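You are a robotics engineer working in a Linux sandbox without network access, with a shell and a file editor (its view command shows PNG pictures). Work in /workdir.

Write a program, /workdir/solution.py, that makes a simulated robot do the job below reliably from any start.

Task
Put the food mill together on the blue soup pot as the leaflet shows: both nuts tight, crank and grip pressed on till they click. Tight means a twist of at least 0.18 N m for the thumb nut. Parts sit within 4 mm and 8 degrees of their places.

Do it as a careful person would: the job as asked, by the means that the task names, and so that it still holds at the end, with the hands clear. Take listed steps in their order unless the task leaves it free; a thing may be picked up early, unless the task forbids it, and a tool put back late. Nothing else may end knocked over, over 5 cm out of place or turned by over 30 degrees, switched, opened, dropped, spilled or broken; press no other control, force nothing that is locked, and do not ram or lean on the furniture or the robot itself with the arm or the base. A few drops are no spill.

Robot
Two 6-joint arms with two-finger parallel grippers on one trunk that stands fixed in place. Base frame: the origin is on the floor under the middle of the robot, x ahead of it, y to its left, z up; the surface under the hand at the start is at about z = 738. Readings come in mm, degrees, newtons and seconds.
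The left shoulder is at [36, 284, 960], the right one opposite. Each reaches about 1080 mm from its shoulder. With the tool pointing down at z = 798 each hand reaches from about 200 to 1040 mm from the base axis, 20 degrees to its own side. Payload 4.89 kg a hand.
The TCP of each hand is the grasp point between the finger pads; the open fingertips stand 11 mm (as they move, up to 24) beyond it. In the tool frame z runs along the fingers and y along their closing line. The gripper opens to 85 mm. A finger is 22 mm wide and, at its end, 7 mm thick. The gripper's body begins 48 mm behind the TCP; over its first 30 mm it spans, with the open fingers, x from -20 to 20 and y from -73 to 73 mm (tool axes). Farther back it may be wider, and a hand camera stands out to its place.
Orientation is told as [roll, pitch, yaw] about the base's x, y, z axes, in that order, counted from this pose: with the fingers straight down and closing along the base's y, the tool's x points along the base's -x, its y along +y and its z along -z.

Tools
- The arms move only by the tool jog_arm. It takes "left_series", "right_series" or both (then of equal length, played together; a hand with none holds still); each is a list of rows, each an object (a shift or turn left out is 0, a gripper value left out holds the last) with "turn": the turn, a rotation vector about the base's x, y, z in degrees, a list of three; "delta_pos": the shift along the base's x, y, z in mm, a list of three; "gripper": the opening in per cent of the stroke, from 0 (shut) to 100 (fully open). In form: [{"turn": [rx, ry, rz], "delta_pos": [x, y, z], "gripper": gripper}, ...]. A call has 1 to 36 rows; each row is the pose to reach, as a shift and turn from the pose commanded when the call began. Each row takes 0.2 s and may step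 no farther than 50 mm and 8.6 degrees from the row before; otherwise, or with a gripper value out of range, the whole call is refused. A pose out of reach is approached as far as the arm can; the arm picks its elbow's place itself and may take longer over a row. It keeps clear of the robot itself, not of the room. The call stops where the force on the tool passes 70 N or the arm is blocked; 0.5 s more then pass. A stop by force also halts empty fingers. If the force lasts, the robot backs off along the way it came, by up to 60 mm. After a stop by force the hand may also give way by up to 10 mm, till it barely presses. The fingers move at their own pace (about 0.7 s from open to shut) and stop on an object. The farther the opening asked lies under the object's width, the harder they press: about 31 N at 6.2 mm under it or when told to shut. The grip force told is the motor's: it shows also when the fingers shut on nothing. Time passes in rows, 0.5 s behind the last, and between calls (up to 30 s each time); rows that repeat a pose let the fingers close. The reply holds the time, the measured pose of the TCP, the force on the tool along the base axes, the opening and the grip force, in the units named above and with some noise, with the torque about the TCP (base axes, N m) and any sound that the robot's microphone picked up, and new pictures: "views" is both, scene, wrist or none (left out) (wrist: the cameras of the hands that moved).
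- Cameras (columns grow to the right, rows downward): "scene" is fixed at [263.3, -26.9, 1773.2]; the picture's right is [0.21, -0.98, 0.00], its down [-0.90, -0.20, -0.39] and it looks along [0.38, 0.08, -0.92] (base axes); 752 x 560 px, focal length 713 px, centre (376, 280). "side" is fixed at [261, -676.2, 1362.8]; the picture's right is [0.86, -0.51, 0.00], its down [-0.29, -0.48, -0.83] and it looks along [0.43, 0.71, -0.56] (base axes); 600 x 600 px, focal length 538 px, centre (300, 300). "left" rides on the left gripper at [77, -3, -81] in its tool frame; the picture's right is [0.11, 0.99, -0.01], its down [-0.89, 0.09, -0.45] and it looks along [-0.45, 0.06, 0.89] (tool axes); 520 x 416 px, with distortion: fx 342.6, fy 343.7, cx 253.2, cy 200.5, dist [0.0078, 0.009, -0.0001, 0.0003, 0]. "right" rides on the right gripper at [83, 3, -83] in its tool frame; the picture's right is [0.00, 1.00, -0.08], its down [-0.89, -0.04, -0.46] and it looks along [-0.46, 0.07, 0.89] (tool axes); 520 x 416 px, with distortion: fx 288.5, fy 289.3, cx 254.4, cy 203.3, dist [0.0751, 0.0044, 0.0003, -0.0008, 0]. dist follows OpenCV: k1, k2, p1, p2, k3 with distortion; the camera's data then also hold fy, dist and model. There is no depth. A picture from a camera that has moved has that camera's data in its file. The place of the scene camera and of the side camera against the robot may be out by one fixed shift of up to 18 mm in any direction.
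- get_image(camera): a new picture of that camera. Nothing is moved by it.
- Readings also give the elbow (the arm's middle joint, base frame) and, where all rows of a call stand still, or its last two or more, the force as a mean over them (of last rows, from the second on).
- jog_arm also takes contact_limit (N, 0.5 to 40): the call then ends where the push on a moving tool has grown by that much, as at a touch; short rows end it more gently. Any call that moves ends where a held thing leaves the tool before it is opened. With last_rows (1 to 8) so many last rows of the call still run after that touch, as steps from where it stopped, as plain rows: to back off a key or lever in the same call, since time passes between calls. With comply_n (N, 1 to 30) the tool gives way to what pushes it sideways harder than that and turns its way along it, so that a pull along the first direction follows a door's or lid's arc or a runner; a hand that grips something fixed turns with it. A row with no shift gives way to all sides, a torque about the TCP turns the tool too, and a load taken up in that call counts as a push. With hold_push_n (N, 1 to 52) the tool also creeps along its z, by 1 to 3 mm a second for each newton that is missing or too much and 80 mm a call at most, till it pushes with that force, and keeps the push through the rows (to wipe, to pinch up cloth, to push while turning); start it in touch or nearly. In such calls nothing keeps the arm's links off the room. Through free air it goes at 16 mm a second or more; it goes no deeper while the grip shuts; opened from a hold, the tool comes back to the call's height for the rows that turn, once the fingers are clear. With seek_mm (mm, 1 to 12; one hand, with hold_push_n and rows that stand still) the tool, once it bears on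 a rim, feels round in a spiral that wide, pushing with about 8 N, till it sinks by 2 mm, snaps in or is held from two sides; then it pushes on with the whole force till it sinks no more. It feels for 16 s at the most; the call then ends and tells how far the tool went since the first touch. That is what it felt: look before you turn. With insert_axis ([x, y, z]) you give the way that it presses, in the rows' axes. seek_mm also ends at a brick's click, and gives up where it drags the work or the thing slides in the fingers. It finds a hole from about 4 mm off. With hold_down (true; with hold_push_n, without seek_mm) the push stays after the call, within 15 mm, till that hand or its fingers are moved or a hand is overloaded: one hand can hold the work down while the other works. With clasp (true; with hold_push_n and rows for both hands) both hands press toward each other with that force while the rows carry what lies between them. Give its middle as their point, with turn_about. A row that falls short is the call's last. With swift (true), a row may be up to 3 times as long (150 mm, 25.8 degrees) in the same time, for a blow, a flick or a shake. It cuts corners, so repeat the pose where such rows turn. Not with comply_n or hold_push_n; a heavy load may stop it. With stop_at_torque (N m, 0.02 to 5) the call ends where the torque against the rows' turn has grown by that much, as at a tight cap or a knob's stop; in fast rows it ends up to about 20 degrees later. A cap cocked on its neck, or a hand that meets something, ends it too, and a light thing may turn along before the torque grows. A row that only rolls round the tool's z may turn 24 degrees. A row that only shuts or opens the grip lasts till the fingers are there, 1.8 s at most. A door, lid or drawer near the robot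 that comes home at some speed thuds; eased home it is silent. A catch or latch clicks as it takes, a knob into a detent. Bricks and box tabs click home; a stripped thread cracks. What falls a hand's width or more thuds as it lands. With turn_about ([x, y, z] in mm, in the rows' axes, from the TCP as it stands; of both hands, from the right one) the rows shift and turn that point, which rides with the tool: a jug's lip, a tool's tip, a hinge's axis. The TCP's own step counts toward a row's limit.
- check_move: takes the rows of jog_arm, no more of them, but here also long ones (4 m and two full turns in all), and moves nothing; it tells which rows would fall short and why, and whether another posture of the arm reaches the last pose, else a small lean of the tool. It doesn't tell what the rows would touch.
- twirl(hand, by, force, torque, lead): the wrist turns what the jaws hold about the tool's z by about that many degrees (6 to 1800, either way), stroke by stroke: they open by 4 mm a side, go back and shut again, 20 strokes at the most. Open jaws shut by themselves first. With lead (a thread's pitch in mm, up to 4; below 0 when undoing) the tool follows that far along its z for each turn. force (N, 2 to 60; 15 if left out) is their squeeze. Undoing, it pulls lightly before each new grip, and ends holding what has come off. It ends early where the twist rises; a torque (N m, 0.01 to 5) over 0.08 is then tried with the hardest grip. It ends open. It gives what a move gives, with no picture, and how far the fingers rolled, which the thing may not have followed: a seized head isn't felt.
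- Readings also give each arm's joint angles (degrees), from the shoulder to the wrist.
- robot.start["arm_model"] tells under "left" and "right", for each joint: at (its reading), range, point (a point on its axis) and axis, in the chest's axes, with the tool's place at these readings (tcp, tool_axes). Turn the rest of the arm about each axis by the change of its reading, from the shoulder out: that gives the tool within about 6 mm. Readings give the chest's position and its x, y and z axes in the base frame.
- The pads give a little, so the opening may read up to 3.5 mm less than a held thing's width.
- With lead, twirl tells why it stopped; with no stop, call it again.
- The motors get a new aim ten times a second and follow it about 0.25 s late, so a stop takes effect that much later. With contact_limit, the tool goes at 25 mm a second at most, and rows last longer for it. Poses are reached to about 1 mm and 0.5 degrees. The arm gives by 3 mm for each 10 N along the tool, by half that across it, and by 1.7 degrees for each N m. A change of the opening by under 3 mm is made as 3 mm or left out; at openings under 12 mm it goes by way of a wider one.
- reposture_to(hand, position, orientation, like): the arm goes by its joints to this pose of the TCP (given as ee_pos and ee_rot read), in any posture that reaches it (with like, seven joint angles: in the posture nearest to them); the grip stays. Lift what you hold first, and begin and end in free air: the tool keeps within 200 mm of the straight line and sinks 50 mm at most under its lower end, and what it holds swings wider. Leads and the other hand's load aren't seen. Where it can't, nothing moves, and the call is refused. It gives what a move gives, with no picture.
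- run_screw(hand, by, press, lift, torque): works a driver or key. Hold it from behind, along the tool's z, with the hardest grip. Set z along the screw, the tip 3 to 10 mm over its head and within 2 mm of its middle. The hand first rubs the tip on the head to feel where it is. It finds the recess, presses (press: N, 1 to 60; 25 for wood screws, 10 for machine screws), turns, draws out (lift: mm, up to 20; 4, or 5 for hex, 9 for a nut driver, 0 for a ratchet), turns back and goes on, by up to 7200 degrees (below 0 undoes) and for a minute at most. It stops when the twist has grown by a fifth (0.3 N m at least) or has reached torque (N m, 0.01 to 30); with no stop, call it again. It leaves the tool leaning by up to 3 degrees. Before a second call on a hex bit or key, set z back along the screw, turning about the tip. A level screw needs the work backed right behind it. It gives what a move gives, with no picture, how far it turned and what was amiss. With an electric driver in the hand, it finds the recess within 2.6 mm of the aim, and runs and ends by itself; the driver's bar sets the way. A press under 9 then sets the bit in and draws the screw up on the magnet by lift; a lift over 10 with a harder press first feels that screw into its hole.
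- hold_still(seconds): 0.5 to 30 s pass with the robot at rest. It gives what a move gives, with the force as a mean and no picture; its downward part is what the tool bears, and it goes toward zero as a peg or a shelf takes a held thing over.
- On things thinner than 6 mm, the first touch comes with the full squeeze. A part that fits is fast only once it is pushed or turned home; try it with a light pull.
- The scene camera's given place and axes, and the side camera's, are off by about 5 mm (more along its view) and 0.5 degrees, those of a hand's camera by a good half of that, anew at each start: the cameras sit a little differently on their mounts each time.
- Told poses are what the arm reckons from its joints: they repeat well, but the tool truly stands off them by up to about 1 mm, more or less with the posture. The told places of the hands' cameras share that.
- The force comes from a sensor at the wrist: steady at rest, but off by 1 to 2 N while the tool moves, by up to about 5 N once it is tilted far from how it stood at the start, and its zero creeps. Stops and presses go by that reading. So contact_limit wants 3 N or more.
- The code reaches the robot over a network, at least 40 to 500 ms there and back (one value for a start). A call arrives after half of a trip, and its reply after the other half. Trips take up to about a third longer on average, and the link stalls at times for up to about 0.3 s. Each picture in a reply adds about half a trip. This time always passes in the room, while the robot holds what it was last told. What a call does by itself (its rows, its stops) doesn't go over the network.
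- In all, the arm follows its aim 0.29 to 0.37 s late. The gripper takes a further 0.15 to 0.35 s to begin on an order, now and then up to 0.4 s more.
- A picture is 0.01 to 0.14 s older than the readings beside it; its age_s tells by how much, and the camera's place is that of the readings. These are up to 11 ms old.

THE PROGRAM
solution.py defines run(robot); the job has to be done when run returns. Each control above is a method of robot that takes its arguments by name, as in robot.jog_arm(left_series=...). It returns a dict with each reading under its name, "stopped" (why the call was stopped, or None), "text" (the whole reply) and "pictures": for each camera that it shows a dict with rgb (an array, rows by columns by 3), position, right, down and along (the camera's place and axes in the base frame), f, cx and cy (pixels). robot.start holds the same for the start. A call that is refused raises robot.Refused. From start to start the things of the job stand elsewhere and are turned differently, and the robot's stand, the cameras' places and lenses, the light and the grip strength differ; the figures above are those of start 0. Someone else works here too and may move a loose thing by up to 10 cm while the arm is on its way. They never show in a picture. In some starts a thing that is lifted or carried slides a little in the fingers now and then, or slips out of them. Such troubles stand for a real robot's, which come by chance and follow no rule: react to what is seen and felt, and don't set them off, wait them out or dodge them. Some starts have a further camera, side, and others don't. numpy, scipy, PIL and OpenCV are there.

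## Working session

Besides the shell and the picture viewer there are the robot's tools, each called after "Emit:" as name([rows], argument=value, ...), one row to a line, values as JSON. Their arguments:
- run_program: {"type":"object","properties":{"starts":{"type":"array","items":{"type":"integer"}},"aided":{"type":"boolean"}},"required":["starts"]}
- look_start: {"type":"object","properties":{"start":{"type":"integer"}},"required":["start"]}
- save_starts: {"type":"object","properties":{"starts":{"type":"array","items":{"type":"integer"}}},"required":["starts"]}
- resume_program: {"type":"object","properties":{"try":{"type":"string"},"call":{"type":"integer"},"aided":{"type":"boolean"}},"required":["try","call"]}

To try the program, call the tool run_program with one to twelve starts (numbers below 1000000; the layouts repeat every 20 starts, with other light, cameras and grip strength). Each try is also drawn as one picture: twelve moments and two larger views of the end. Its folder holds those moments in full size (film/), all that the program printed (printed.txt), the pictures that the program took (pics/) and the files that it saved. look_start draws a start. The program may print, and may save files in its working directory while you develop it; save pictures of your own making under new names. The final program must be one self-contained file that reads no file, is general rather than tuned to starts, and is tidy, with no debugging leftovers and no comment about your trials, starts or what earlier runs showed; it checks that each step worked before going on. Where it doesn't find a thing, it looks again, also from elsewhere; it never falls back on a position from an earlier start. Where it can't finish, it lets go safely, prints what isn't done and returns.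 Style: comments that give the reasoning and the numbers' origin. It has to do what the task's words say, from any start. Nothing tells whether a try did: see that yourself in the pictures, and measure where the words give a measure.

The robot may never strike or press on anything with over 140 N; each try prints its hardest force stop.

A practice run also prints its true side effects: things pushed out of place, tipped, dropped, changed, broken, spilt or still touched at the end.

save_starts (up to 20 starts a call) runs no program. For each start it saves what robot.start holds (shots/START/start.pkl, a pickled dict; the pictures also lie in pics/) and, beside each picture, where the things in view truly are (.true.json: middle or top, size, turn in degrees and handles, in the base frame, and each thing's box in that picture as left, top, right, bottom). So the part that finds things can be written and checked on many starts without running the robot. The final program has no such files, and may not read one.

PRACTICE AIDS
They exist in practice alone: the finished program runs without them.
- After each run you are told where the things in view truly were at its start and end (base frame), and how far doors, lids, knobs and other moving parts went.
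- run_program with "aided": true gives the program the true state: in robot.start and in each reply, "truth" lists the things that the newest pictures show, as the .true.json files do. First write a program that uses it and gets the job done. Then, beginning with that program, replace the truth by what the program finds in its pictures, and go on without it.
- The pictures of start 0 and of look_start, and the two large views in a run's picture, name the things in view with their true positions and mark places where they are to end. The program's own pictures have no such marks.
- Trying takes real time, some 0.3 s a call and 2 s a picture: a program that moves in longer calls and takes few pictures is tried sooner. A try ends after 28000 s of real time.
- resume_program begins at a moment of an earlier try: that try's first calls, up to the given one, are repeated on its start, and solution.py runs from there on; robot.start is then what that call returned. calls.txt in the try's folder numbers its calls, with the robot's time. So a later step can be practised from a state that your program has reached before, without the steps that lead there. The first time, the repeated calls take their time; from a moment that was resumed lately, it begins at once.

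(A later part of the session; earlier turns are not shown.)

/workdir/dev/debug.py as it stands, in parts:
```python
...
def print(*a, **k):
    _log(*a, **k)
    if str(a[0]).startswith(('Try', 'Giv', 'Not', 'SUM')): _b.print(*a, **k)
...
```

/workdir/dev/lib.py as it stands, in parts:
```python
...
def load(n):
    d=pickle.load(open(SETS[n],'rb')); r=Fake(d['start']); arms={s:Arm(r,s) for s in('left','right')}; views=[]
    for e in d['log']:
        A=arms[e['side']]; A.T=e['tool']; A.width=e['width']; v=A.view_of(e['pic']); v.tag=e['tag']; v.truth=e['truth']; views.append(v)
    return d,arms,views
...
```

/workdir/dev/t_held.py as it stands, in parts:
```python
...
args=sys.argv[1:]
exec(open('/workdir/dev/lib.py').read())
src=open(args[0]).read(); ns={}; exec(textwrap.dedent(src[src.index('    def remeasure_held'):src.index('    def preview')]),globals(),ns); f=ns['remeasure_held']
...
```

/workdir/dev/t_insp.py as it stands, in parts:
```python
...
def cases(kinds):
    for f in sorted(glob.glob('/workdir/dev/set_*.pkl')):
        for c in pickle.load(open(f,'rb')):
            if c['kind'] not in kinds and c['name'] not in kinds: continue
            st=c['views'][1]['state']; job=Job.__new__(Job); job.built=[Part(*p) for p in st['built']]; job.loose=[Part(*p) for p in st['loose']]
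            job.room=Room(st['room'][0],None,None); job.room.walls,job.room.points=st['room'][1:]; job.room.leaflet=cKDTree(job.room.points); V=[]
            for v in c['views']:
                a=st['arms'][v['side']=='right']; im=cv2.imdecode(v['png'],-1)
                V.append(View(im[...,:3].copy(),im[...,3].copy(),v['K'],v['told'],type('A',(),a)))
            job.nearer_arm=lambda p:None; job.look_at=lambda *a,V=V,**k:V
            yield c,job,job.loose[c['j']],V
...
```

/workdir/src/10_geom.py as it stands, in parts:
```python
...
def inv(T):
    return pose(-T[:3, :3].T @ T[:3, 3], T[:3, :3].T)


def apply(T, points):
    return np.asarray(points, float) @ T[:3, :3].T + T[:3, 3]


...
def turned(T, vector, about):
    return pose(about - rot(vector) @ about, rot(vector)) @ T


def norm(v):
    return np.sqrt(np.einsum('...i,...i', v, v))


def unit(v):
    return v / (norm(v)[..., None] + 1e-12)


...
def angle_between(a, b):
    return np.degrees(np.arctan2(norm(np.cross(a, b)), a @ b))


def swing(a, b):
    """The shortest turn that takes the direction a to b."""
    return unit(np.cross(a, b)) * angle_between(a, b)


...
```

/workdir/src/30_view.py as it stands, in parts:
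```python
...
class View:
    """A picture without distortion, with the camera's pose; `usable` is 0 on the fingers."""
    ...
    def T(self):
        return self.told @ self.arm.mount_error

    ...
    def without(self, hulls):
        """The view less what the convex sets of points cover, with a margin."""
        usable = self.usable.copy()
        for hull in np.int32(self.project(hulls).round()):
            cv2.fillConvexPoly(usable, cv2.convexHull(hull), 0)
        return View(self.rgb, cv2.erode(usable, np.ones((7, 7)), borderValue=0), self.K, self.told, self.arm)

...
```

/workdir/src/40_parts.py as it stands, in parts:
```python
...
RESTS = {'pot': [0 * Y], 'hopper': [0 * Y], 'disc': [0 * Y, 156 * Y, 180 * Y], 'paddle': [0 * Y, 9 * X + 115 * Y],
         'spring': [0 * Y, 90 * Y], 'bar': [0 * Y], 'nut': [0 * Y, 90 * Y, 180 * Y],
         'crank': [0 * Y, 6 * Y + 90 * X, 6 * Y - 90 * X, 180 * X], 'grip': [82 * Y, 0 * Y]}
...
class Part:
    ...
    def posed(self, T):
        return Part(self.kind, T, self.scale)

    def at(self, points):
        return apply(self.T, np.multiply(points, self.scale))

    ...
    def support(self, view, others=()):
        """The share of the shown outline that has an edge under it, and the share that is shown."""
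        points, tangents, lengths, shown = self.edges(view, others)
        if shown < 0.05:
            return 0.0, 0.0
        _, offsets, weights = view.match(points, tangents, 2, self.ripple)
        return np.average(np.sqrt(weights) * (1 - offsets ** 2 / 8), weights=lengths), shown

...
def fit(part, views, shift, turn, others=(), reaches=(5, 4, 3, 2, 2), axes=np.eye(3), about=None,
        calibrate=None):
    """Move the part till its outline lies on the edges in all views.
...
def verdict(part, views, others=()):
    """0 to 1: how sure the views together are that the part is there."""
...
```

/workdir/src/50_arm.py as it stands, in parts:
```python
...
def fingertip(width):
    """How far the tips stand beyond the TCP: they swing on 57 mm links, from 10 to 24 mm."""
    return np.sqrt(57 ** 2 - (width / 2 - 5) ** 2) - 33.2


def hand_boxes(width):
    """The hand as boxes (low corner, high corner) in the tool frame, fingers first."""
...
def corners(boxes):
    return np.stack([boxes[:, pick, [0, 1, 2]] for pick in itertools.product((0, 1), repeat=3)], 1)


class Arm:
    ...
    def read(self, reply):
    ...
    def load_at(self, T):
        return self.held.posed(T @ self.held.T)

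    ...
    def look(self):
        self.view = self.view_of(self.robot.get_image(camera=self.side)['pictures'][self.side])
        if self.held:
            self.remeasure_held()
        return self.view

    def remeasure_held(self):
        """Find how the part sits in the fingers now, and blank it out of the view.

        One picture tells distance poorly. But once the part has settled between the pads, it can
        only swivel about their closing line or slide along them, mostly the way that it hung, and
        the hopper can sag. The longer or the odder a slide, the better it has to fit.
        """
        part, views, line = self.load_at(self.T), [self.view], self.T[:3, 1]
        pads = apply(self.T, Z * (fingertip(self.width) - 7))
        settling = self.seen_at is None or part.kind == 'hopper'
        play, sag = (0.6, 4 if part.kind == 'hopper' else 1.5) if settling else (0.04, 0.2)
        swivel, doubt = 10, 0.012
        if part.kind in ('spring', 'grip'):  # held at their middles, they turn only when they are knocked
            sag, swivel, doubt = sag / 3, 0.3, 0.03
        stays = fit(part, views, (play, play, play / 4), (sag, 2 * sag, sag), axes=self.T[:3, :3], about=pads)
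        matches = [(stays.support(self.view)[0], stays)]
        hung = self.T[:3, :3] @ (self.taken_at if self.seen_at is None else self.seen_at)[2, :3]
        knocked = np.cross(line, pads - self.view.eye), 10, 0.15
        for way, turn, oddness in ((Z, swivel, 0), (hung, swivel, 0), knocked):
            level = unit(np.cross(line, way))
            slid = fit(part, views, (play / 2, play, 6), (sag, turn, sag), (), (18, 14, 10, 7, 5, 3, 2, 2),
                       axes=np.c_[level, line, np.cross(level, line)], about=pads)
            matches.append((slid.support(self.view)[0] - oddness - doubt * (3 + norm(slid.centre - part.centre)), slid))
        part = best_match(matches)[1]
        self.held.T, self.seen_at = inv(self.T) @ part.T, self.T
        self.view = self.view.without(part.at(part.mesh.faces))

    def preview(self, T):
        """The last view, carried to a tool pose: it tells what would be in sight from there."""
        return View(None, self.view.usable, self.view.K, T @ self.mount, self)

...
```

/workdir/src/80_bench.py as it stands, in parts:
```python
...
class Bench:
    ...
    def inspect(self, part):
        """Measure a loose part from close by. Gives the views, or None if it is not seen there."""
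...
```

```bash
cd /workdir && cat > /tmp/s.py <<'EOF'
import sys,textwrap
args=sys.argv[1:]
exec(open('/workdir/dev/lib.py').read()); np.set_printoptions(precision=1)
src=open(args[0]).read(); ns={}; exec(textwrap.dedent(src[src.index('    def remeasure_held'):src.index('    def preview')]),globals(),ns); f=ns['remeasure_held']
n=0
for p in sorted(glob.glob('/tmp/heldset_02*.pkl')):
  for s in pickle.load(open(p,'rb')):
    if s['kind']!='grip': continue
    A=Arm.__new__(Arm); o=[]
    for i,v in enumerate(s['views']):
        a=v['state']['arms'][v['side']=='right']
        if not i: A.__dict__.update(a); A.held=Part(*a['held']); continue
        im=cv2.imdecode(v['png'],-1); w=View(im[...,:3].copy(),np.uint8(im[...,:3].sum(2)>0),v['K'],v['told'],A)
        A.T,A.width=v['tool'],v['width']; A.view=w=w.without(apply(A.T,corners(hand_boxes(A.width)[:7]))); f(A); n+=1
        if v['true']:
            q=A.load_at(A.T); e=q.centre-v['true']['centre']
            if abs(q.tilt-v['true']['tilt'])>3 or norm(e)>3.3 or 4<v['true']['tilt']<30: o.append('%d:%.0f/%.0f t%.0f/%.0f s%.2f'%(v['call'],norm(e[:2]),e[2],q.tilt,v['true']['tilt'],q.support(w)[0]))
    if o: print(s['name'],*o[:7])
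print(n)
EOF
export OMP_NUM_THREADS=1 OPENBLAS_NUM_THREADS=1; (python3 /tmp/s.py /tmp/arm_old.py > /tmp/a.txt & python3 /tmp/s.py src/50_arm.py > /tmp/b.txt; wait); cat /tmp/a.txt /tmp/b.txt
```

```text
021/105:497 499:1/0 t0/4 s0.65 501:1/0 t0/4 s0.88 505:1/0 t0/4 s0.85
021/114:451 453:1/0 t0/4 s0.96 455:1/-1 t0/4 s0.84 459:1/-0 t7/3 s0.89
021/117:413 415:3/2 t0/4 s0.90 417:2/1 t0/4 s0.93 421:2/1 t0/4 s0.88
021/118:415 417:2/-0 t0/11 s0.90 419:2/-1 t0/12 s0.79 423:2/-0 t2/13 s0.81
022/121:470 472:1/1 t0/7 s0.57 474:1/0 t0/7 s0.72 478:0/0 t0/7 s0.53 484:1/0 t0/7 s0.61 486:0/-0 t0/7 s0.71 490:0/1 t0/7 s0.54
022/122:435 437:0/0 t0/8 s0.89 439:1/1 t0/8 s0.87 443:0/1 t3/5 s0.82
022/123:447 449:1/-0 t0/4 s0.90 451:2/-0 t0/4 s0.88 455:2/0 t0/4 s0.93
022/124:427 429:0/1 t0/4 s0.92 431:0/1 t0/4 s0.88 435:0/0 t0/4 s0.94
022/128:415 423:1/-1 t6/7 s0.80
022/130:444 452:1/0 t6/8 s0.94
022/131:456 458:1/0 t0/7 s0.94 460:1/-0 t0/6 s0.92 464:1/0 t0/7 s0.75
026/163:581 589:0/-1 t0/4 s0.77
026/168:476 480:1/-3 t0/6 s0.77 484:0/-3 t0/5 s0.65 490:1/-2 t0/6 s0.80 493:1/-3 t0/6 s0.79 497:0/-5 t0/7 s0.58
026/170:446 448:1/-1 t0/6 s0.55 450:1/-1 t0/6 s0.75 454:1/-0 t0/7 s0.48
029/173:440 454:1/0 t0/8 s0.50 456:1/-1 t0/8 s0.48 460:0/2 t0/8 s0.62 466:1/1 t0/10 s0.50 468:1/1 t0/10 s0.39 472:0/1 t0/10 s0.60 478:1/1 t0/12 s0.51
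029/185:443 445:1/-1 t0/5 s0.74 447:1/-0 t0/5 s0.89 451:1/0 t0/6 s0.81
159
021/105:497 499:1/0 t0/4 s0.65 501:1/0 t0/4 s0.88 505:1/0 t0/4 s0.85
021/114:451 453:1/0 t0/4 s0.96 455:1/-1 t0/4 s0.84 459:1/-0 t7/3 s0.89
021/117:413 415:3/2 t0/4 s0.90 417:2/1 t0/4 s0.93 421:2/1 t0/4 s0.88
021/118:415 417:2/-0 t0/11 s0.90 419:2/-1 t0/12 s0.79 423:2/-0 t2/13 s0.81
022/121:470 472:1/1 t0/7 s0.57 474:1/0 t0/7 s0.72 478:0/0 t0/7 s0.53 484:1/0 t0/7 s0.61 486:0/-0 t0/7 s0.71 490:0/1 t0/7 s0.54
022/122:435 437:0/0 t0/8 s0.89 439:1/1 t0/8 s0.87 443:0/1 t3/5 s0.82
022/123:447 449:1/-0 t0/4 s0.90 451:2/-0 t0/4 s0.88 455:2/0 t0/4 s0.93
022/124:427 429:0/1 t0/4 s0.92 431:0/1 t0/4 s0.88 435:0/0 t0/4 s0.94
022/128:415 423:1/-1 t6/7 s0.80
022/130:444 452:1/0 t6/8 s0.94
022/131:456 458:1/0 t0/7 s0.94 460:1/-0 t0/6 s0.92 464:1/0 t0/7 s0.75
026/163:581 589:0/-1 t0/4 s0.77
026/165:441 445:2/-0 t12/2 s0.94 449:2/-1 t12/2 s0.82
026/168:476 480:1/-3 t0/6 s0.77 484:0/-3 t0/5 s0.65 490:1/-2 t0/6 s0.80 493:1/-3 t0/6 s0.79 497:3/-4 t13/7 s0.75
026/170:446 448:1/-1 t0/6 s0.55 450:1/-1 t0/6 s0.75 454:1/-0 t0/7 s0.48
029/173:440 454:1/2 t13/8 s0.85 456:1/1 t13/8 s0.64 460:1/2 t13/8 s0.82 466:1/2 t13/10 s0.88 468:0/1 t13/10 s0.62 472:1/1 t13/10 s0.83 478:0/1 t13/12 s0.81
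029/185:443 445:1/-1 t0/5 s0.74 447:1/-0 t0/5 s0.89 451:1/0 t0/6 s0.81
159
```

```bash
cd /workdir && cat > /tmp/s2.py <<'EOF'
exec(open('/workdir/dev/lib.py').read()); np.set_printoptions(precision=0)
R=[]
for p in sorted(glob.glob('/tmp/heldset_02*.pkl')):
  for s in pickle.load(open(p,'rb')):
    if s['kind']!='grip' or len(s['views'])<3: continue
    v=s['views'][0]; a=v['state']['arms'][v['side']=='right']; h=Part(*a['held']); G=inv(h.T); tip=apply(G,Z*fingertip(v['width']))
    q=h.posed(v['tool']@h.T)
    R.append((round(angle_between(G[:3,2],-Z)),'%s cam%+d bulb in pad x%.0f z%.0f w%.1f first %.0f/%s later %s'%(s['name'][:7],np.sign(G[2,0]),*(h.at([0,0,29.5])-Z*fingertip(v['width']))[[0,2]],v['width']/h.scale,q.tilt,v['true'] and round(v['true']['tilt']),[w['true'] and round(w['true']['tilt']) for w in s['views'][1:4]])))
for r in sorted(R): print(*r)
print(v['true'])
EOF
python3 /tmp/s2.py; grep -n "'grip'" -A3 src/20_shapes.py
```

```text
11 029/173 cam-1 bulb in pad x-1 z-7 w27.7 first 75/75 later [1, 1, 1]
12 021/113 cam-1 bulb in pad x-0 z-7 w27.8 first 74/74 later [1, 1, 1]
19 026/168 cam-1 bulb in pad x-7 z-3 w26.9 first 82/82 later [2, 2, 2]
20 021/117 cam-1 bulb in pad x-4 z-4 w26.9 first 78/82 later [4, 4, 4]
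20 022/120 cam-1 bulb in pad x-0 z-5 w27.6 first 82/83 later [2, 1, 1]
20 022/129 cam-1 bulb in pad x-0 z-7 w27.8 first 81/83 later [3, 3, 3]
20 026/160 cam-1 bulb in pad x-0 z-6 w27.5 first 82/83 later [2, 2, 2]
20 026/169 cam-1 bulb in pad x-0 z-6 w27.2 first 82/83 later [1, 1, 1]
20 029/180 cam-1 bulb in pad x-1 z-6 w28.0 first 82/83 later [1, 1, 1]
20 029/187 cam-1 bulb in pad x-5 z-3 w26.9 first 82/83 later [1, 1, 0]
21 029/185 cam-1 bulb in pad x2 z-6 w28.0 first 76/81 later [5, 5, 6]
28 022/124 cam-1 bulb in pad x1 z-5 w27.8 first 79/83 later [4, 4, 4]
29 021/105 cam-1 bulb in pad x1 z-6 w27.7 first 78/82 later [4, 4, 4]
29 021/107 cam-1 bulb in pad x-4 z-3 w27.2 first 80/83 later [3, 3, 3]
30 021/116 cam-1 bulb in pad x-1 z-6 w27.2 first 81/83 later [2, 3, 2]
30 026/167 cam-1 bulb in pad x-5 z-3 w26.8 first 82/83 later [2, 2, 2]
30 026/171 cam-1 bulb in pad x-4 z-3 w27.0 first 82/82 later [1, 1, 1]
30 029/177 cam-1 bulb in pad x-1 z-6 w27.9 first 81/81 later [0, 0, 0]
30 029/184 cam-1 bulb in pad x-0 z-6 w27.9 first 82/83 later [1, 1, 1]
37 022/123 cam-1 bulb in pad x-0 z-6 w27.6 first 77/82 later [4, 4, 4]
40 021/114 cam+1 bulb in pad x-0 z-6 w27.5 first 79/83 later [4, 4, 3]
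40 022/128 cam+1 bulb in pad x0 z-7 w27.4 first 81/81 later [1, 1, 7]
40 026/161 cam+1 bulb in pad x4 z-2 w27.4 first 82/82 later [1, 1, 1]
40 026/163 cam-1 bulb in pad x-0 z-7 w27.9 first 82/81 later [3, 3, 4]
40 026/165 cam+1 bulb in pad x-0 z-6 w28.0 first 81/83 later [2, 2, 2]
40 026/168 cam+1 bulb in pad x-1 z-7 w27.9 first 82/81 later [0, 6, 5]
40 026/170 cam+1 bulb in pad x-0 z-6 w27.7 first 82/83 later [6, 6, 7]
40 028/174 cam+1 bulb in pad x-1 z-6 w27.5 first 82/83 later [1, 1, 1]
40 028/181 cam+1 bulb in pad x3 z-3 w27.1 first 82/82 later [1, 1, 1]
40 028/183 cam-1 bulb in pad x-0 z-6 w27.9 first 82/81 later [1, 1, 1]
40 029/175 cam+1 bulb in pad x-0 z-6 w27.2 first 82/83 later [2, 2, 1]
41 021/115 cam+1 bulb in pad x1 z-6 w27.6 first 82/83 later [1, 1, 1]
41 021/118 cam+1 bulb in pad x1 z-6 w28.0 first 71/83 later [11, 12, 13]
44 022/131 cam+1 bulb in pad x3 z-3 w27.7 first 75/81 later [7, 6, 7]
49 022/121 cam+1 bulb in pad x1 z-6 w27.9 first 74/81 later [7, 7, 7]
50 022/122 cam-1 bulb in pad x-1 z-6 w27.8 first 75/83 later [8, 8, 5]
50 026/166 cam+1 bulb in pad x-0 z-6 w27.9 first 82/81 later [1, 1, 1]
50 028/176 cam+1 bulb in pad x-1 z-6 w27.9 first 86/83 later [3, 3, 3]
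50 029/173 cam+1 bulb in pad x-0 z-7 w27.3 first 82/83 later [2, 1, 2]
50 029/178 cam+1 bulb in pad x-0 z-7 w27.7 first 82/83 later [2, 2, 2]
58 022/130 cam-1 bulb in pad x-1 z-6 w27.8 first 79/81 later [2, 2, 8]
60 026/162 cam-1 bulb in pad x-1 z-7 w28.0 first 82/83 later [2, 2, 2]
60 029/182 cam-1 bulb in pad x0 z-7 w27.4 first 82/83 later [1, 1, 1]
61 024/148 cam+1 bulb in pad x1 z-2 w27.6 first 83/82 later [1, 1, 1]
61 028/172 cam+1 bulb in pad x1 z-7 w27.6 first 83/83 later [0, 1, 0]
63 022/132 cam+1 bulb in pad x-0 z-6 w28.0 first 83/83 later [0, 0, 0]
69 028/179 cam+1 bulb in pad x-1 z-6 w27.8 first 84/83 later [1, 1, 1]
74 022/139 cam+1 bulb in pad x0 z-6 w27.4 first 85/83 later [1, 1, 2]
{'name': 'red crank grip', 'centre': [633.0, 276.0, 791.0], 'size': [28.0, 28.0, 41.0], 'yaw': 132.0, 'tilt': 83, 'foot_top_z': [773.0, 808.0]}
155:    'grip': Mesh(lathe([(4.4, 10), (4.4, 1.5), (5.5, 0), (10.8, 0), (10.8, 18), (13.8, 24.5), (13.8, 33.3),
156-                        (13.4, 34.9), (12.5, 36.2), (11.2, 37.4), (8.2, 38.9), (4, 40), (0, 40.2)])),
157-}
```

```bash
cd /workdir && python3 dev/mkset.py 021 028 029 && cat > /tmp/s3.py <<'EOF'
import sys
__name__='x'
exec(open('/workdir/dev/t_insp.py').read())
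R=[]
for c,job,part,views in cases(args):
    t=c['truth']
    if not t or abs(t['tilt']-norm(RESTS[part.kind][0]))>15: continue
    if not job.inspect(part): continue
    others=job.others(part)
    lean = swing(Z, part.T[:3, 2]); rest=norm(RESTS[part.kind][0])
    flat = fit(part.posed(turned(part.T, unit(lean) * (rest - part.tilt), part.centre)), views, 5, (0.2, 0.2, 10), others)
    if abs(part.tilt-rest)>1.5 or abs(t['tilt']-rest)>2: R.append('%+.2f t%.0f/%d %s'%(verdict(part,views,others)-verdict(flat,views,others),part.tilt,t['tilt'],c['name']))
    else: R.append('')
print(args,len(R),'; '.join(sorted(filter(None,R))))
EOF
export OMP_NUM_THREADS=1 OPENBLAS_NUM_THREADS=1; (python3 /tmp/s3.py grip > /tmp/a.txt & python3 /tmp/s3.py crank > /tmp/b.txt; wait); cat /tmp/a.txt /tmp/b.txt
```

```text
021 73
028 66
029 93Traceback (most recent call last):
  File "/tmp/s3.py", line 8, in <module>
    if not job.inspect(part): continue
           ~~~~~~~~~~~^^^^^^
  File "/workdir/src/80_bench.py", line 251, in inspect
    least = CERTAIN - 0.1 * (part.kind in self.faint)  # poor light can take so much off a verdict
                                          ^^^^^^^^^^
AttributeError: 'Job' object has no attribute 'faint'
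Traceback (most recent call last):
  File "/tmp/s3.py", line 8, in <module>
    if not job.inspect(part): continue
           ~~~~~~~~~~~^^^^^^
  File "/workdir/src/80_bench.py", line 251, in inspect
    least = CERTAIN - 0.1 * (part.kind in self.faint)  # poor light can take so much off a verdict
                                          ^^^^^^^^^^
AttributeError: 'Job' object has no attribute 'faint'
```

```bash
cd /workdir && sed -i 's/job=Job.__new__(Job);/job=Job.__new__(Job); job.faint=set();/' dev/t_insp.py; export OMP_NUM_THREADS=1 OPENBLAS_NUM_THREADS=1; (python3 /tmp/s3.py grip > /tmp/a.txt & python3 /tmp/s3.py crank > /tmp/b.txt; wait); cat /tmp/a.txt /tmp/b.txt
```

```text
['grip'] 64 +0.02 t77/81 022/121:463; +0.02 t86/83 028/176:467; +0.03 t84/83 015/19:495; +0.03 t84/83 028/179:472; +0.04 t75/81 029/185:436; +0.09 t74/75 021/113:413; +0.11 t75/75 029/173:433
['crank'] 56 +0.02 t4/0 029/177:351; +0.03 t2/0 022/120:362; +0.04 t4/0 021/117:354
```

```bash
cd /workdir && export OMP_NUM_THREADS=1 OPENBLAS_NUM_THREADS=1; sed -i "s/,c\['name'\]))/,''))/" /tmp/s3.py; ( (python3 /tmp/s3.py nut; python3 /tmp/s3.py disc) > /tmp/a.txt & (python3 /tmp/s3.py bar; python3 /tmp/s3.py paddle) > /tmp/b.txt; wait); cat /tmp/a.txt /tmp/b.txt
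```

```text
['nut'] 146 +0.00 t4/0 ; +0.01 t2/0 ; +0.01 t2/0 ; +0.01 t2/0 ; +0.01 t3/0 ; +0.01 t3/0 ; +0.01 t3/0 ; +0.02 t2/0 ; +0.02 t3/0 ; +0.02 t3/0 ; +0.02 t4/0 ; +0.03 t2/0 ; +0.03 t2/0 ; +0.04 t2/0 ; +0.05 t3/0 ; -0.00 t4/0 ; -0.01 t4/0 ; -0.02 t2/0 ; -0.02 t2/0 ; -0.03 t5/0 ; -0.07 t2/0 ; -0.18 t3/0 
['disc'] 79 +0.00 t11/10 ; +0.03 t2/0 ; +0.25 t10/9 
['bar'] 70 +0.10 t4/4 ; +0.12 t4/4 ; +0.12 t5/5 ; +0.13 t5/4 ; +0.14 t4/4 ; +0.17 t4/4 ; +0.18 t4/4 ; +0.21 t4/4 ; +0.22 t4/4 ; +0.25 t5/5 ; +0.28 t5/5 
['paddle'] 78 +0.05 t2/2 ; +0.06 t2/2 ; +0.08 t3/2 ; +0.09 t2/2 ; +0.09 t2/2 ; +0.09 t3/2 ; +0.12 t3/2 ; +0.12 t3/2 ; +0.21 t10/10 ; +0.22 t8/8 ; +0.23 t8/8 ; +0.23 t8/8 ; +0.24 t8/8 ; +0.26 t8/8 ; +0.28 t8/8 ; +0.28 t8/8 ; +0.29 t8/8 ; +0.31 t12/12 ; +0.31 t9/9 ; +0.32 t9/8 ; +0.33 t12/12 ; +0.36 t14/14 ; +0.39 t12/12 ; +0.40 t12/12 ; +0.48 t14/14 ; +0.50 t14/14 
```

```bash
cd /workdir && wc -l src/* && grep -n "ripple else" src/*.py
```

```text
    93 src/10_geom.py
   157 src/20_shapes.py
   140 src/30_view.py
   339 src/40_parts.py
   228 src/50_arm.py
   123 src/60_room.py
   132 src/70_plan.py
   358 src/80_bench.py
   468 src/90_job.py
  2038 total
src/30_view.py:122:        middles = [self.project(points + k / 5 * ripple * tangents) for k in range(-2, 3)] if ripple else [u]
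src/40_parts.py:275:    best = np.argmax(marks) if max(marks) > marks[0] + (0.1 if part.ripple else 0.02) else 0
```

```bash
cd /workdir && cat src/40_parts.py
```

```text
# --------------------------------------------------------------------------
# Finding and measuring parts: a coarse search with sketches of their
# outlines, then a least-squares fit of the whole outline in several views.
# --------------------------------------------------------------------------

COLOURS = {'pot': 'grey', 'hopper': 'grey', 'disc': 'speckled', 'paddle': 'grey', 'spring': 'speckled',
           'bar': 'black', 'nut': 'brass', 'crank': 'grey', 'grip': 'red'}

# Turns about the upright that the search tries, so that no outline is off by more than 4 mm.
# The round parts are found in any turn, and their handles and blades afterwards.
YAWS = {'bar': range(0, 180, 5), 'crank': range(0, 360, 12), 'grip': range(0, 360, 20)}
# How the parts lie on a level top, as turns from upright. The first is the usual way.
RESTS = {'pot': [0 * Y], 'hopper': [0 * Y], 'disc': [0 * Y, 156 * Y, 180 * Y], 'paddle': [0 * Y, 9 * X + 115 * Y],
         'spring': [0 * Y, 90 * Y], 'bar': [0 * Y], 'nut': [0 * Y, 90 * Y, 180 * Y],
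         'crank': [0 * Y, 6 * Y + 90 * X, 6 * Y - 90 * X, 180 * X], 'grip': [82 * Y, 0 * Y]}
EITHER_WAY_UP = ('spring', 'bar')

# Verdicts: worth a closer look; good enough from afar; more than a look-alike gets from close by; no better to be had.
LIKELY, SURE, CERTAIN, PLAIN = 0.45, 0.55, 0.61, 0.7
CHANCE = 0.25  # so much of an outline may find edges where the part is not


class Part:
    def __init__(self, kind, T, scale):
        self.kind, self.mesh, self.T, self.scale = kind, MESHES[kind], T, scale
        self.ripple = 4.3 if kind == 'spring' else 0  # its coils lie so far apart

    def posed(self, T):
        return Part(self.kind, T, self.scale)

    def at(self, points):
        return apply(self.T, np.multiply(points, self.scale))

    def local(self, points):
        return apply(inv(self.T), points) / self.scale

    @property
    def centre(self):
        return self.at(self.mesh.centre)

    @property
    def radius(self):
        return self.mesh.radius * self.scale

    @property
    def cloud(self):
        return self.at(self.mesh.cloud)

    @property
    def bottom(self):
        return self.cloud[:, 2].min()

    @property
    def top(self):
        return self.cloud[:, 2].max()

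    @property
    def tilt(self):
        return angle_between(self.T[:3, 2], Z)

    @property
    def lies_oddly(self):
        return abs(self.tilt - norm(RESTS[self.kind][0])) > 15

    @property
    def tint(self):
        return 'plain' if self.kind == 'disc' and self.T[2, 2] < 0 else COLOURS[self.kind]  # its holes show only on top

    def sample(self):
        """A few points of the part's upper side, to judge how much of it a camera would see."""
        return self.at(self.mesh.sketch(self.local(self.centre + 400 * Z))[0][::2])

    def hides(self, eye, points):
        hidden = norm(np.cross(self.centre - eye, unit(points - eye))) < self.radius
        if hidden.any():
            hidden[hidden] = self.mesh.hides(self.local(eye), self.local(points[hidden]))
        return hidden

    def edges(self, view, others=()):
        """The outline as far as the view shows it: points, tangents, lengths, and its share of the whole."""
        index = self.mesh.outline(self.local(view.eye))
        points = self.at(self.mesh.marks[index])
        tangents = self.mesh.tangents[index] @ self.T[:3, :3].T
        lengths = self.mesh.lengths[index] * norm(np.cross(tangents, unit(points - view.eye)))
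        shown = view.sees(points)
        for other in others:
            shown &= ~other.hides(view.eye, points)
        return points[shown], tangents[shown], lengths[shown], lengths[shown].sum() / lengths.sum()

    def support(self, view, others=()):
        """The share of the shown outline that has an edge under it, and the share that is shown."""
        points, tangents, lengths, shown = self.edges(view, others)
        if shown < 0.05:
            return 0.0, 0.0
        _, offsets, weights = view.match(points, tangents, 2, self.ripple)
        return np.average(np.sqrt(weights) * (1 - offsets ** 2 / 8), weights=lengths), shown

    def likeness(self, view, shifts, slack, every=1):
        """How much the view looks like the part moved by each shift, and how much of it would show."""
        marks, tangents, _ = (a[::every] for a in self.mesh.sketch(self.local(view.eye)))
        points = self.at(marks)
        ways = view.directions(points, tangents @ self.T[:3, :3].T)
        cells = view.cells(points, shifts)
        pixels = max(slack * view.K[0, 0] / norm(self.centre - view.eye), 1.6)
        along, athwart = view.on_edge(ways, cells, pixels), view.on_edge(ways + BINS // 2, cells, pixels)
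        shown = view.usable[cells]
        # Edges athwart the outline count against it: in clutter there are edges in every direction.
        shape = ((along - 0.4 * athwart) * shown).sum(1) / np.maximum(shown.sum(1), 0.7 * len(marks))
        return shape * self.colour(view, shifts, every), shown.mean(1)

    def colour(self, view, shifts, every=1):
        """How well the part's colour fills its outline under each shift; glints and shade are allowed for."""
        cells = view.cells(self.at(self.mesh.sketch(self.local(view.eye))[2][::every]), shifts)
        shown = np.float32(view.usable[cells])
        return ramp((view.tints[self.tint][cells] * shown).sum(1) / (shown.sum(1) + 0.1), -0.15, 0.7)


def fit(part, views, shift, turn, others=(), reaches=(5, 4, 3, 2, 2), axes=np.eye(3), about=None,
        calibrate=None):
    """Move the part till its outline lies on the edges in all views.

    `shift` and `turn` tell how far the pose given may be off, along and about each of the `axes`; they
    cross in the part's centre, or in `about`. With an arm to `calibrate`, the kit's scale and that
    camera's seat are fitted too.
    """
    part, total = part.posed(part.T), np.zeros(13)
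    pivot = part.mesh.centre if about is None else part.local(about)
    free = np.r_[0.05, 2, 2, 5, 0.3, 0.3, 0.3] if calibrate else np.zeros(7)  # as the task tells them
    spans = np.r_[np.broadcast_to(shift, 3), np.broadcast_to(turn, 3), free]
    for reach in reaches:
        rows, offsets, weights = [np.zeros((0, 13))], [[]], [[]]
        for view in views:
            points, tangents, lengths, shown = part.edges(view, others)
            if shown < 0.05:
                continue
            gains, offset, weight = view.match(points, tangents, reach, part.ripple)
            camera = view.T[:3, :3]
            rows.append(np.c_[gains @ axes, np.radians(np.cross(points - part.at(pivot), gains)) @ axes,
                              ((points - part.T[:3, 3]) * gains).sum(1),
                              -gains @ camera, np.radians(np.cross(gains, points - view.eye)) @ camera])
            offsets.append(offset)
            weights.append(weight * lengths / 3)  # a clear edge 3 mm long is good to about a pixel
        J, offsets, weights = (np.concatenate(a) for a in (rows, offsets, weights))
        J, step = J * spans, np.zeros(13)
        for leeway in np.array([0.7, 0.4, 0.25]) * reach:
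            trust = weights / (1 + ((offsets - J @ step) / leeway) ** 2)
            step = np.linalg.solve(J.T * trust @ J + np.eye(13), J.T @ (trust * offsets) - total)
        total += step
        step = step * spans
        part.T = shifted(turned(part.T, axes @ step[3:6], part.at(pivot)), axes @ step[:3])
        if calibrate:
            part.scale *= 1 + step[6]
            change = pose(step[7:10], rot(step[10:]))
            calibrate.mount_error = calibrate.mount_error @ change
    return part


def best_turn(parts, views, span):
    """The turn about the first part's axis, up to `span` either way, that lays the parts best on edges.

    Round rims cannot tell it, and they would hold a fit at the wrong turn. So only the bar, the crank
    and what stands out of the rims (82 from the axis) count: handles, ears and studs.
    """
    turns = np.arange(-span, span + 0.1, 0.5)
    scores = -0.5 * abs(turns)
    for view, part in itertools.product(views, parts):
        mesh = part.mesh
        index = mesh.outline(part.local(view.eye))
        index = index[(norm(mesh.marks[index, :2]) > 82) | (part.kind in ('bar', 'crank'))]
        for k, turn in enumerate(turns):
            trial = part.posed(turned(part.T, Z * turn, parts[0].T[:3, 3]))
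            points = trial.at(mesh.marks[index])
            cells = view.cells(points)
            ways = view.directions(points, mesh.tangents[index] @ trial.T[:3, :3].T)
            hits = view.on_edge(ways, cells, 2.6) - 0.3  # so many come by chance
            scores[k] += (hits * view.usable[cells]) @ mesh.lengths[index]
    return turns[scores.argmax()]


def backing(part, views, others):
    """The share of the outline that has edges under it, and how many whole outlines the views show."""
    shares, shown = np.transpose([part.support(view, others) for view in views])
    return shares @ shown / (shown.sum() + 1e-6), shown.sum()


def verdict(part, views, others=()):
    """0 to 1: how sure the views together are that the part is there."""
    marks, weights = [], []
    for view in views:
        share, shown = part.support(view, others)
        if shown > 0.15:
            marks.append(share * part.colour(view, np.zeros((1, 3)))[0])
            weights.append(shown)
    return np.dot(marks, weights) / max(sum(weights) + 0.1, 0.8)


def best_match(matches):
    return max(matches, key=lambda match: match[0])


def scan(part, view, yaws, near):
    """The likeliest poses in one view of a part that lies as this one does, as (score, part)."""
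    height, width = view.usable.shape
    ends = view.on_level([(0, 0), (width, 0), (0, height), (width, height)], part.centre[2])
    ends = np.clip(ends, view.eye - 400, view.eye + 400) if near is None else near + [[-45], [45]]
    spots = np.mgrid[[slice(ends[:, k].min(), ends[:, k].max(), 3) for k in (0, 1)]].reshape(2, -1).T
    spots = np.insert(spots, 2, part.centre[2], axis=1)
    cells = view.cells(spots)
    if part.kind in ('pot', 'hopper'):  # hollow: their middles tell nothing
        spots = spots[cv2.dilate(view.usable, np.ones((61, 61)))[cells] * cells[0] * cells[1] > 0]
    else:
        coloured = cv2.blur(np.float32(view.tints[part.tint]) * view.usable, (11, 11))
        near_edge = view.on_edge(np.arange(BINS)[:, None], cells, 16 * view.K[0, 0] / norm(spots - view.eye)).any(0)
        spots = spots[(coloured[cells] > 0.35) & near_edge & view.sees(spots)]
    found = []
    size = max(0.27 * (view.eye - part.centre)[2], 45)  # one sketch serves for 15 degrees of view
    tiles = ((spots - ends.min(0)) // size) @ [1000, 1, 0]
    for here in [spots[tiles == tile] for tile in np.unique(tiles)]:
        middle = here.mean(0)
        for yaw in yaws:
            trial = part.posed(shifted(turned(part.T, Z * yaw, part.centre), middle - part.centre))
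            shifts = here - middle
            shifts = shifts[np.argsort(-trial.likeness(view, shifts, 4.5, every=4)[0])[:40]]
            scores = trial.likeness(view, shifts, 4.5)[0]
            found.append((scores.max(), trial.posed(shifted(trial.T, shifts[scores.argmax()]))))
    return found


def settle(part, views, table):
    """Take a rough pose close enough for `fit`, by trying ever smaller shifts and turns."""
    views = sorted((v for v in views if v.sees(part.cloud).mean() > 0.4),
                   key=lambda v: norm(v.eye - part.centre))[:4]
    rng = np.random.default_rng(0)

    def best_of(poses, size, slack):
        shifts = np.r_[np.zeros((1, 3)), rng.normal(0, size, (120, 3))]
        results = []
        for trial in map(part.posed, poses):
            scores, shown = np.transpose([trial.likeness(v, shifts, slack) for v in views], (1, 0, 2))
            scores = (scores * shown).sum(0) / (shown.sum(0) + 0.01)
            foot = trial.bottom + shifts[:, 2] - table
            scores -= 0.02 * np.maximum(abs(foot - 5) - 7, 0)  # it rests on the table or on a board
            results.append((scores.max(), shifted(trial.T, shifts[scores.argmax()])))
        return part.posed(max(results, key=lambda r: r[0])[1])

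    if not views:
        return part
    for size in (4.0, 3.0, 2.0, 1.2):
        if part.kind in ('pot', 'hopper', 'paddle') and size > 1.5:
            part = best_of([part.T @ upright(0, yaw) for yaw in range(0, 360, 6)], size / 2, 1 + size)
        sway = np.degrees(2.2 * size / part.radius) * (Z if part.kind == 'pot' else np.ones(3))
        turns = rng.normal(0, 1, (28, 3)) * sway * np.linspace(0, 1, 28)[:, None] ** 0.5
        part = best_of([turned(part.T, turn, part.cloud.mean(0)) for turn in turns], size, 0.7 + 0.7 * size)
    return part


def measure(part, views, others=()):
    """Fit a loose part both as lying flat and as leaning, as it may on a board's edge.

    Outlines tell a small lean poorly, so flat wins unless a lean fits clearly better.
    """
    if part.kind in EITHER_WAY_UP and part.T[:3, 2] @ (Z - 0.3 * X) < 0:  # the upper or nearer end counts as the top
        part = part.posed(turned(part.T, 180 * part.T[:3, 0], part.centre))
    lean = swing(Z, part.T[:3, 2])
    rest = min((norm(turn) for turn in RESTS[part.kind]), key=lambda tilt: abs(tilt - part.tilt))
    flat, half = (part.posed(turned(part.T, k * unit(lean) * (rest - part.tilt), part.centre)) for k in (1, 0.5))
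    flat = fit(flat, views, 5, (0.2, 0.2, 10), others)
    if part.kind == 'bar':  # it leans only lengthwise, and its black flanks would feign a roll
        fits = [flat, fit(flat, views, 5, (0.1, 10, 10), others, (9, 6, 4, 3, 2), flat.T[:3, :3])]
    else:
        fits = [flat] + [fit(p, views, 5, 10, others, (3, 3, 2, 2)) for p in (flat, half, part)]
    marks = [verdict(p, views, others) for p in fits]
    best = np.argmax(marks) if max(marks) > marks[0] + (0.1 if part.ripple else 0.02) else 0
    return marks[best], fits[best]


def right_way_up(nut, views, others):
    """Tell which face of a flat-lying nut is up.

    Its wheel fits either way. With the collar up the model has a third more outline, and
    faint at that: it keeps 0.9 of the other's verdict where the collar is, 0.7 where not.
    """
    flipped = nut.posed(turned(nut.T, 180 * nut.T[:3, 0], nut.at([0, 0, 9.5])))
    up, down = (measure(p, views, others) for p in sorted((nut, flipped), key=lambda p: p.tilt))
    return down[1] if down[0] > 0.8 * up[0] else up[1]


def pierced(disc, views):
    """Only its holes tell the disc in the hopper from the hopper's bare ledge, which has the same outline."""
    points = disc.at(lathe([(20, 2.7)])[0])
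    return np.concatenate([[0]] + [v.tints['speckled'][v.cells(points)][v.sees(points)] for v in views]).mean() > 0.8


def resting(part, turn, level):
    """The part, turned from upright, with its lowest point on the level."""
    part = part.posed(pose(0, rot(turn)))
    return part.posed(shifted(part.T, Z * (level - part.bottom)))


def overlap(part, other):
    """Whether two parts would take up the same room."""
    if norm(part.centre - other.centre) > part.radius + other.radius:
        return False
    return np.mean(cKDTree(other.cloud[:, :2]).query(part.cloud[:, :2])[0] < 3) > 0.5


def known(part, others):
    """Whether a find is merely one of the others seen again, as the one nut may be taken for the other."""
    return any(other.kind == part.kind and norm(other.centre - part.centre) < part.radius for other in others)


def attitudes(kind):
    """Turns from upright, some 35 degrees apart, for a part that may lie in any way."""
    turns = [0 * Y, 180 * Y]
    for tilt, count in ((30, 5), (60, 9), (90, 12), (120, 9), (150, 5)):
        turns += [tilt * rot(Z * 360 * k / count)[1] for k in range(count if kind in ('crank', 'bar') else 1)]
    return turns


def search(kind, scales, views, level, others=(), turns=(0 * Y,), plausible=lambda part: True, near=None):
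    """The best plausible match in the views for a kind of part that lies on a level, as (verdict, part)."""
    found = []
    for scale, turn, view in itertools.product(scales, turns, views):
        model = resting(Part(kind, np.eye(4), scale), turn, level + 6)
        found += scan(model, view, YAWS.get(kind, range(0, 360, 15 if norm(turn) % 180 else 240)), near)
    best, tried = (0.0, None), []
    for _, part in sorted(found, key=lambda f: -f[0]):
        if any(norm(part.centre - t.centre) < 10 and gap(part.T, t.T)[1] < 130
               and abs(part.tilt - t.tilt) < 45 for t in tried) or not plausible(part):
            continue
        tried.append(part)
        mark, part = measure(settle(part, views, level), views, others)
        if mark > best[0] and plausible(part):
            best = mark, part
        if len(tried) >= (min(1 + len(turns), 6) if best[0] > PLAIN else 8):
            break
    return best
```

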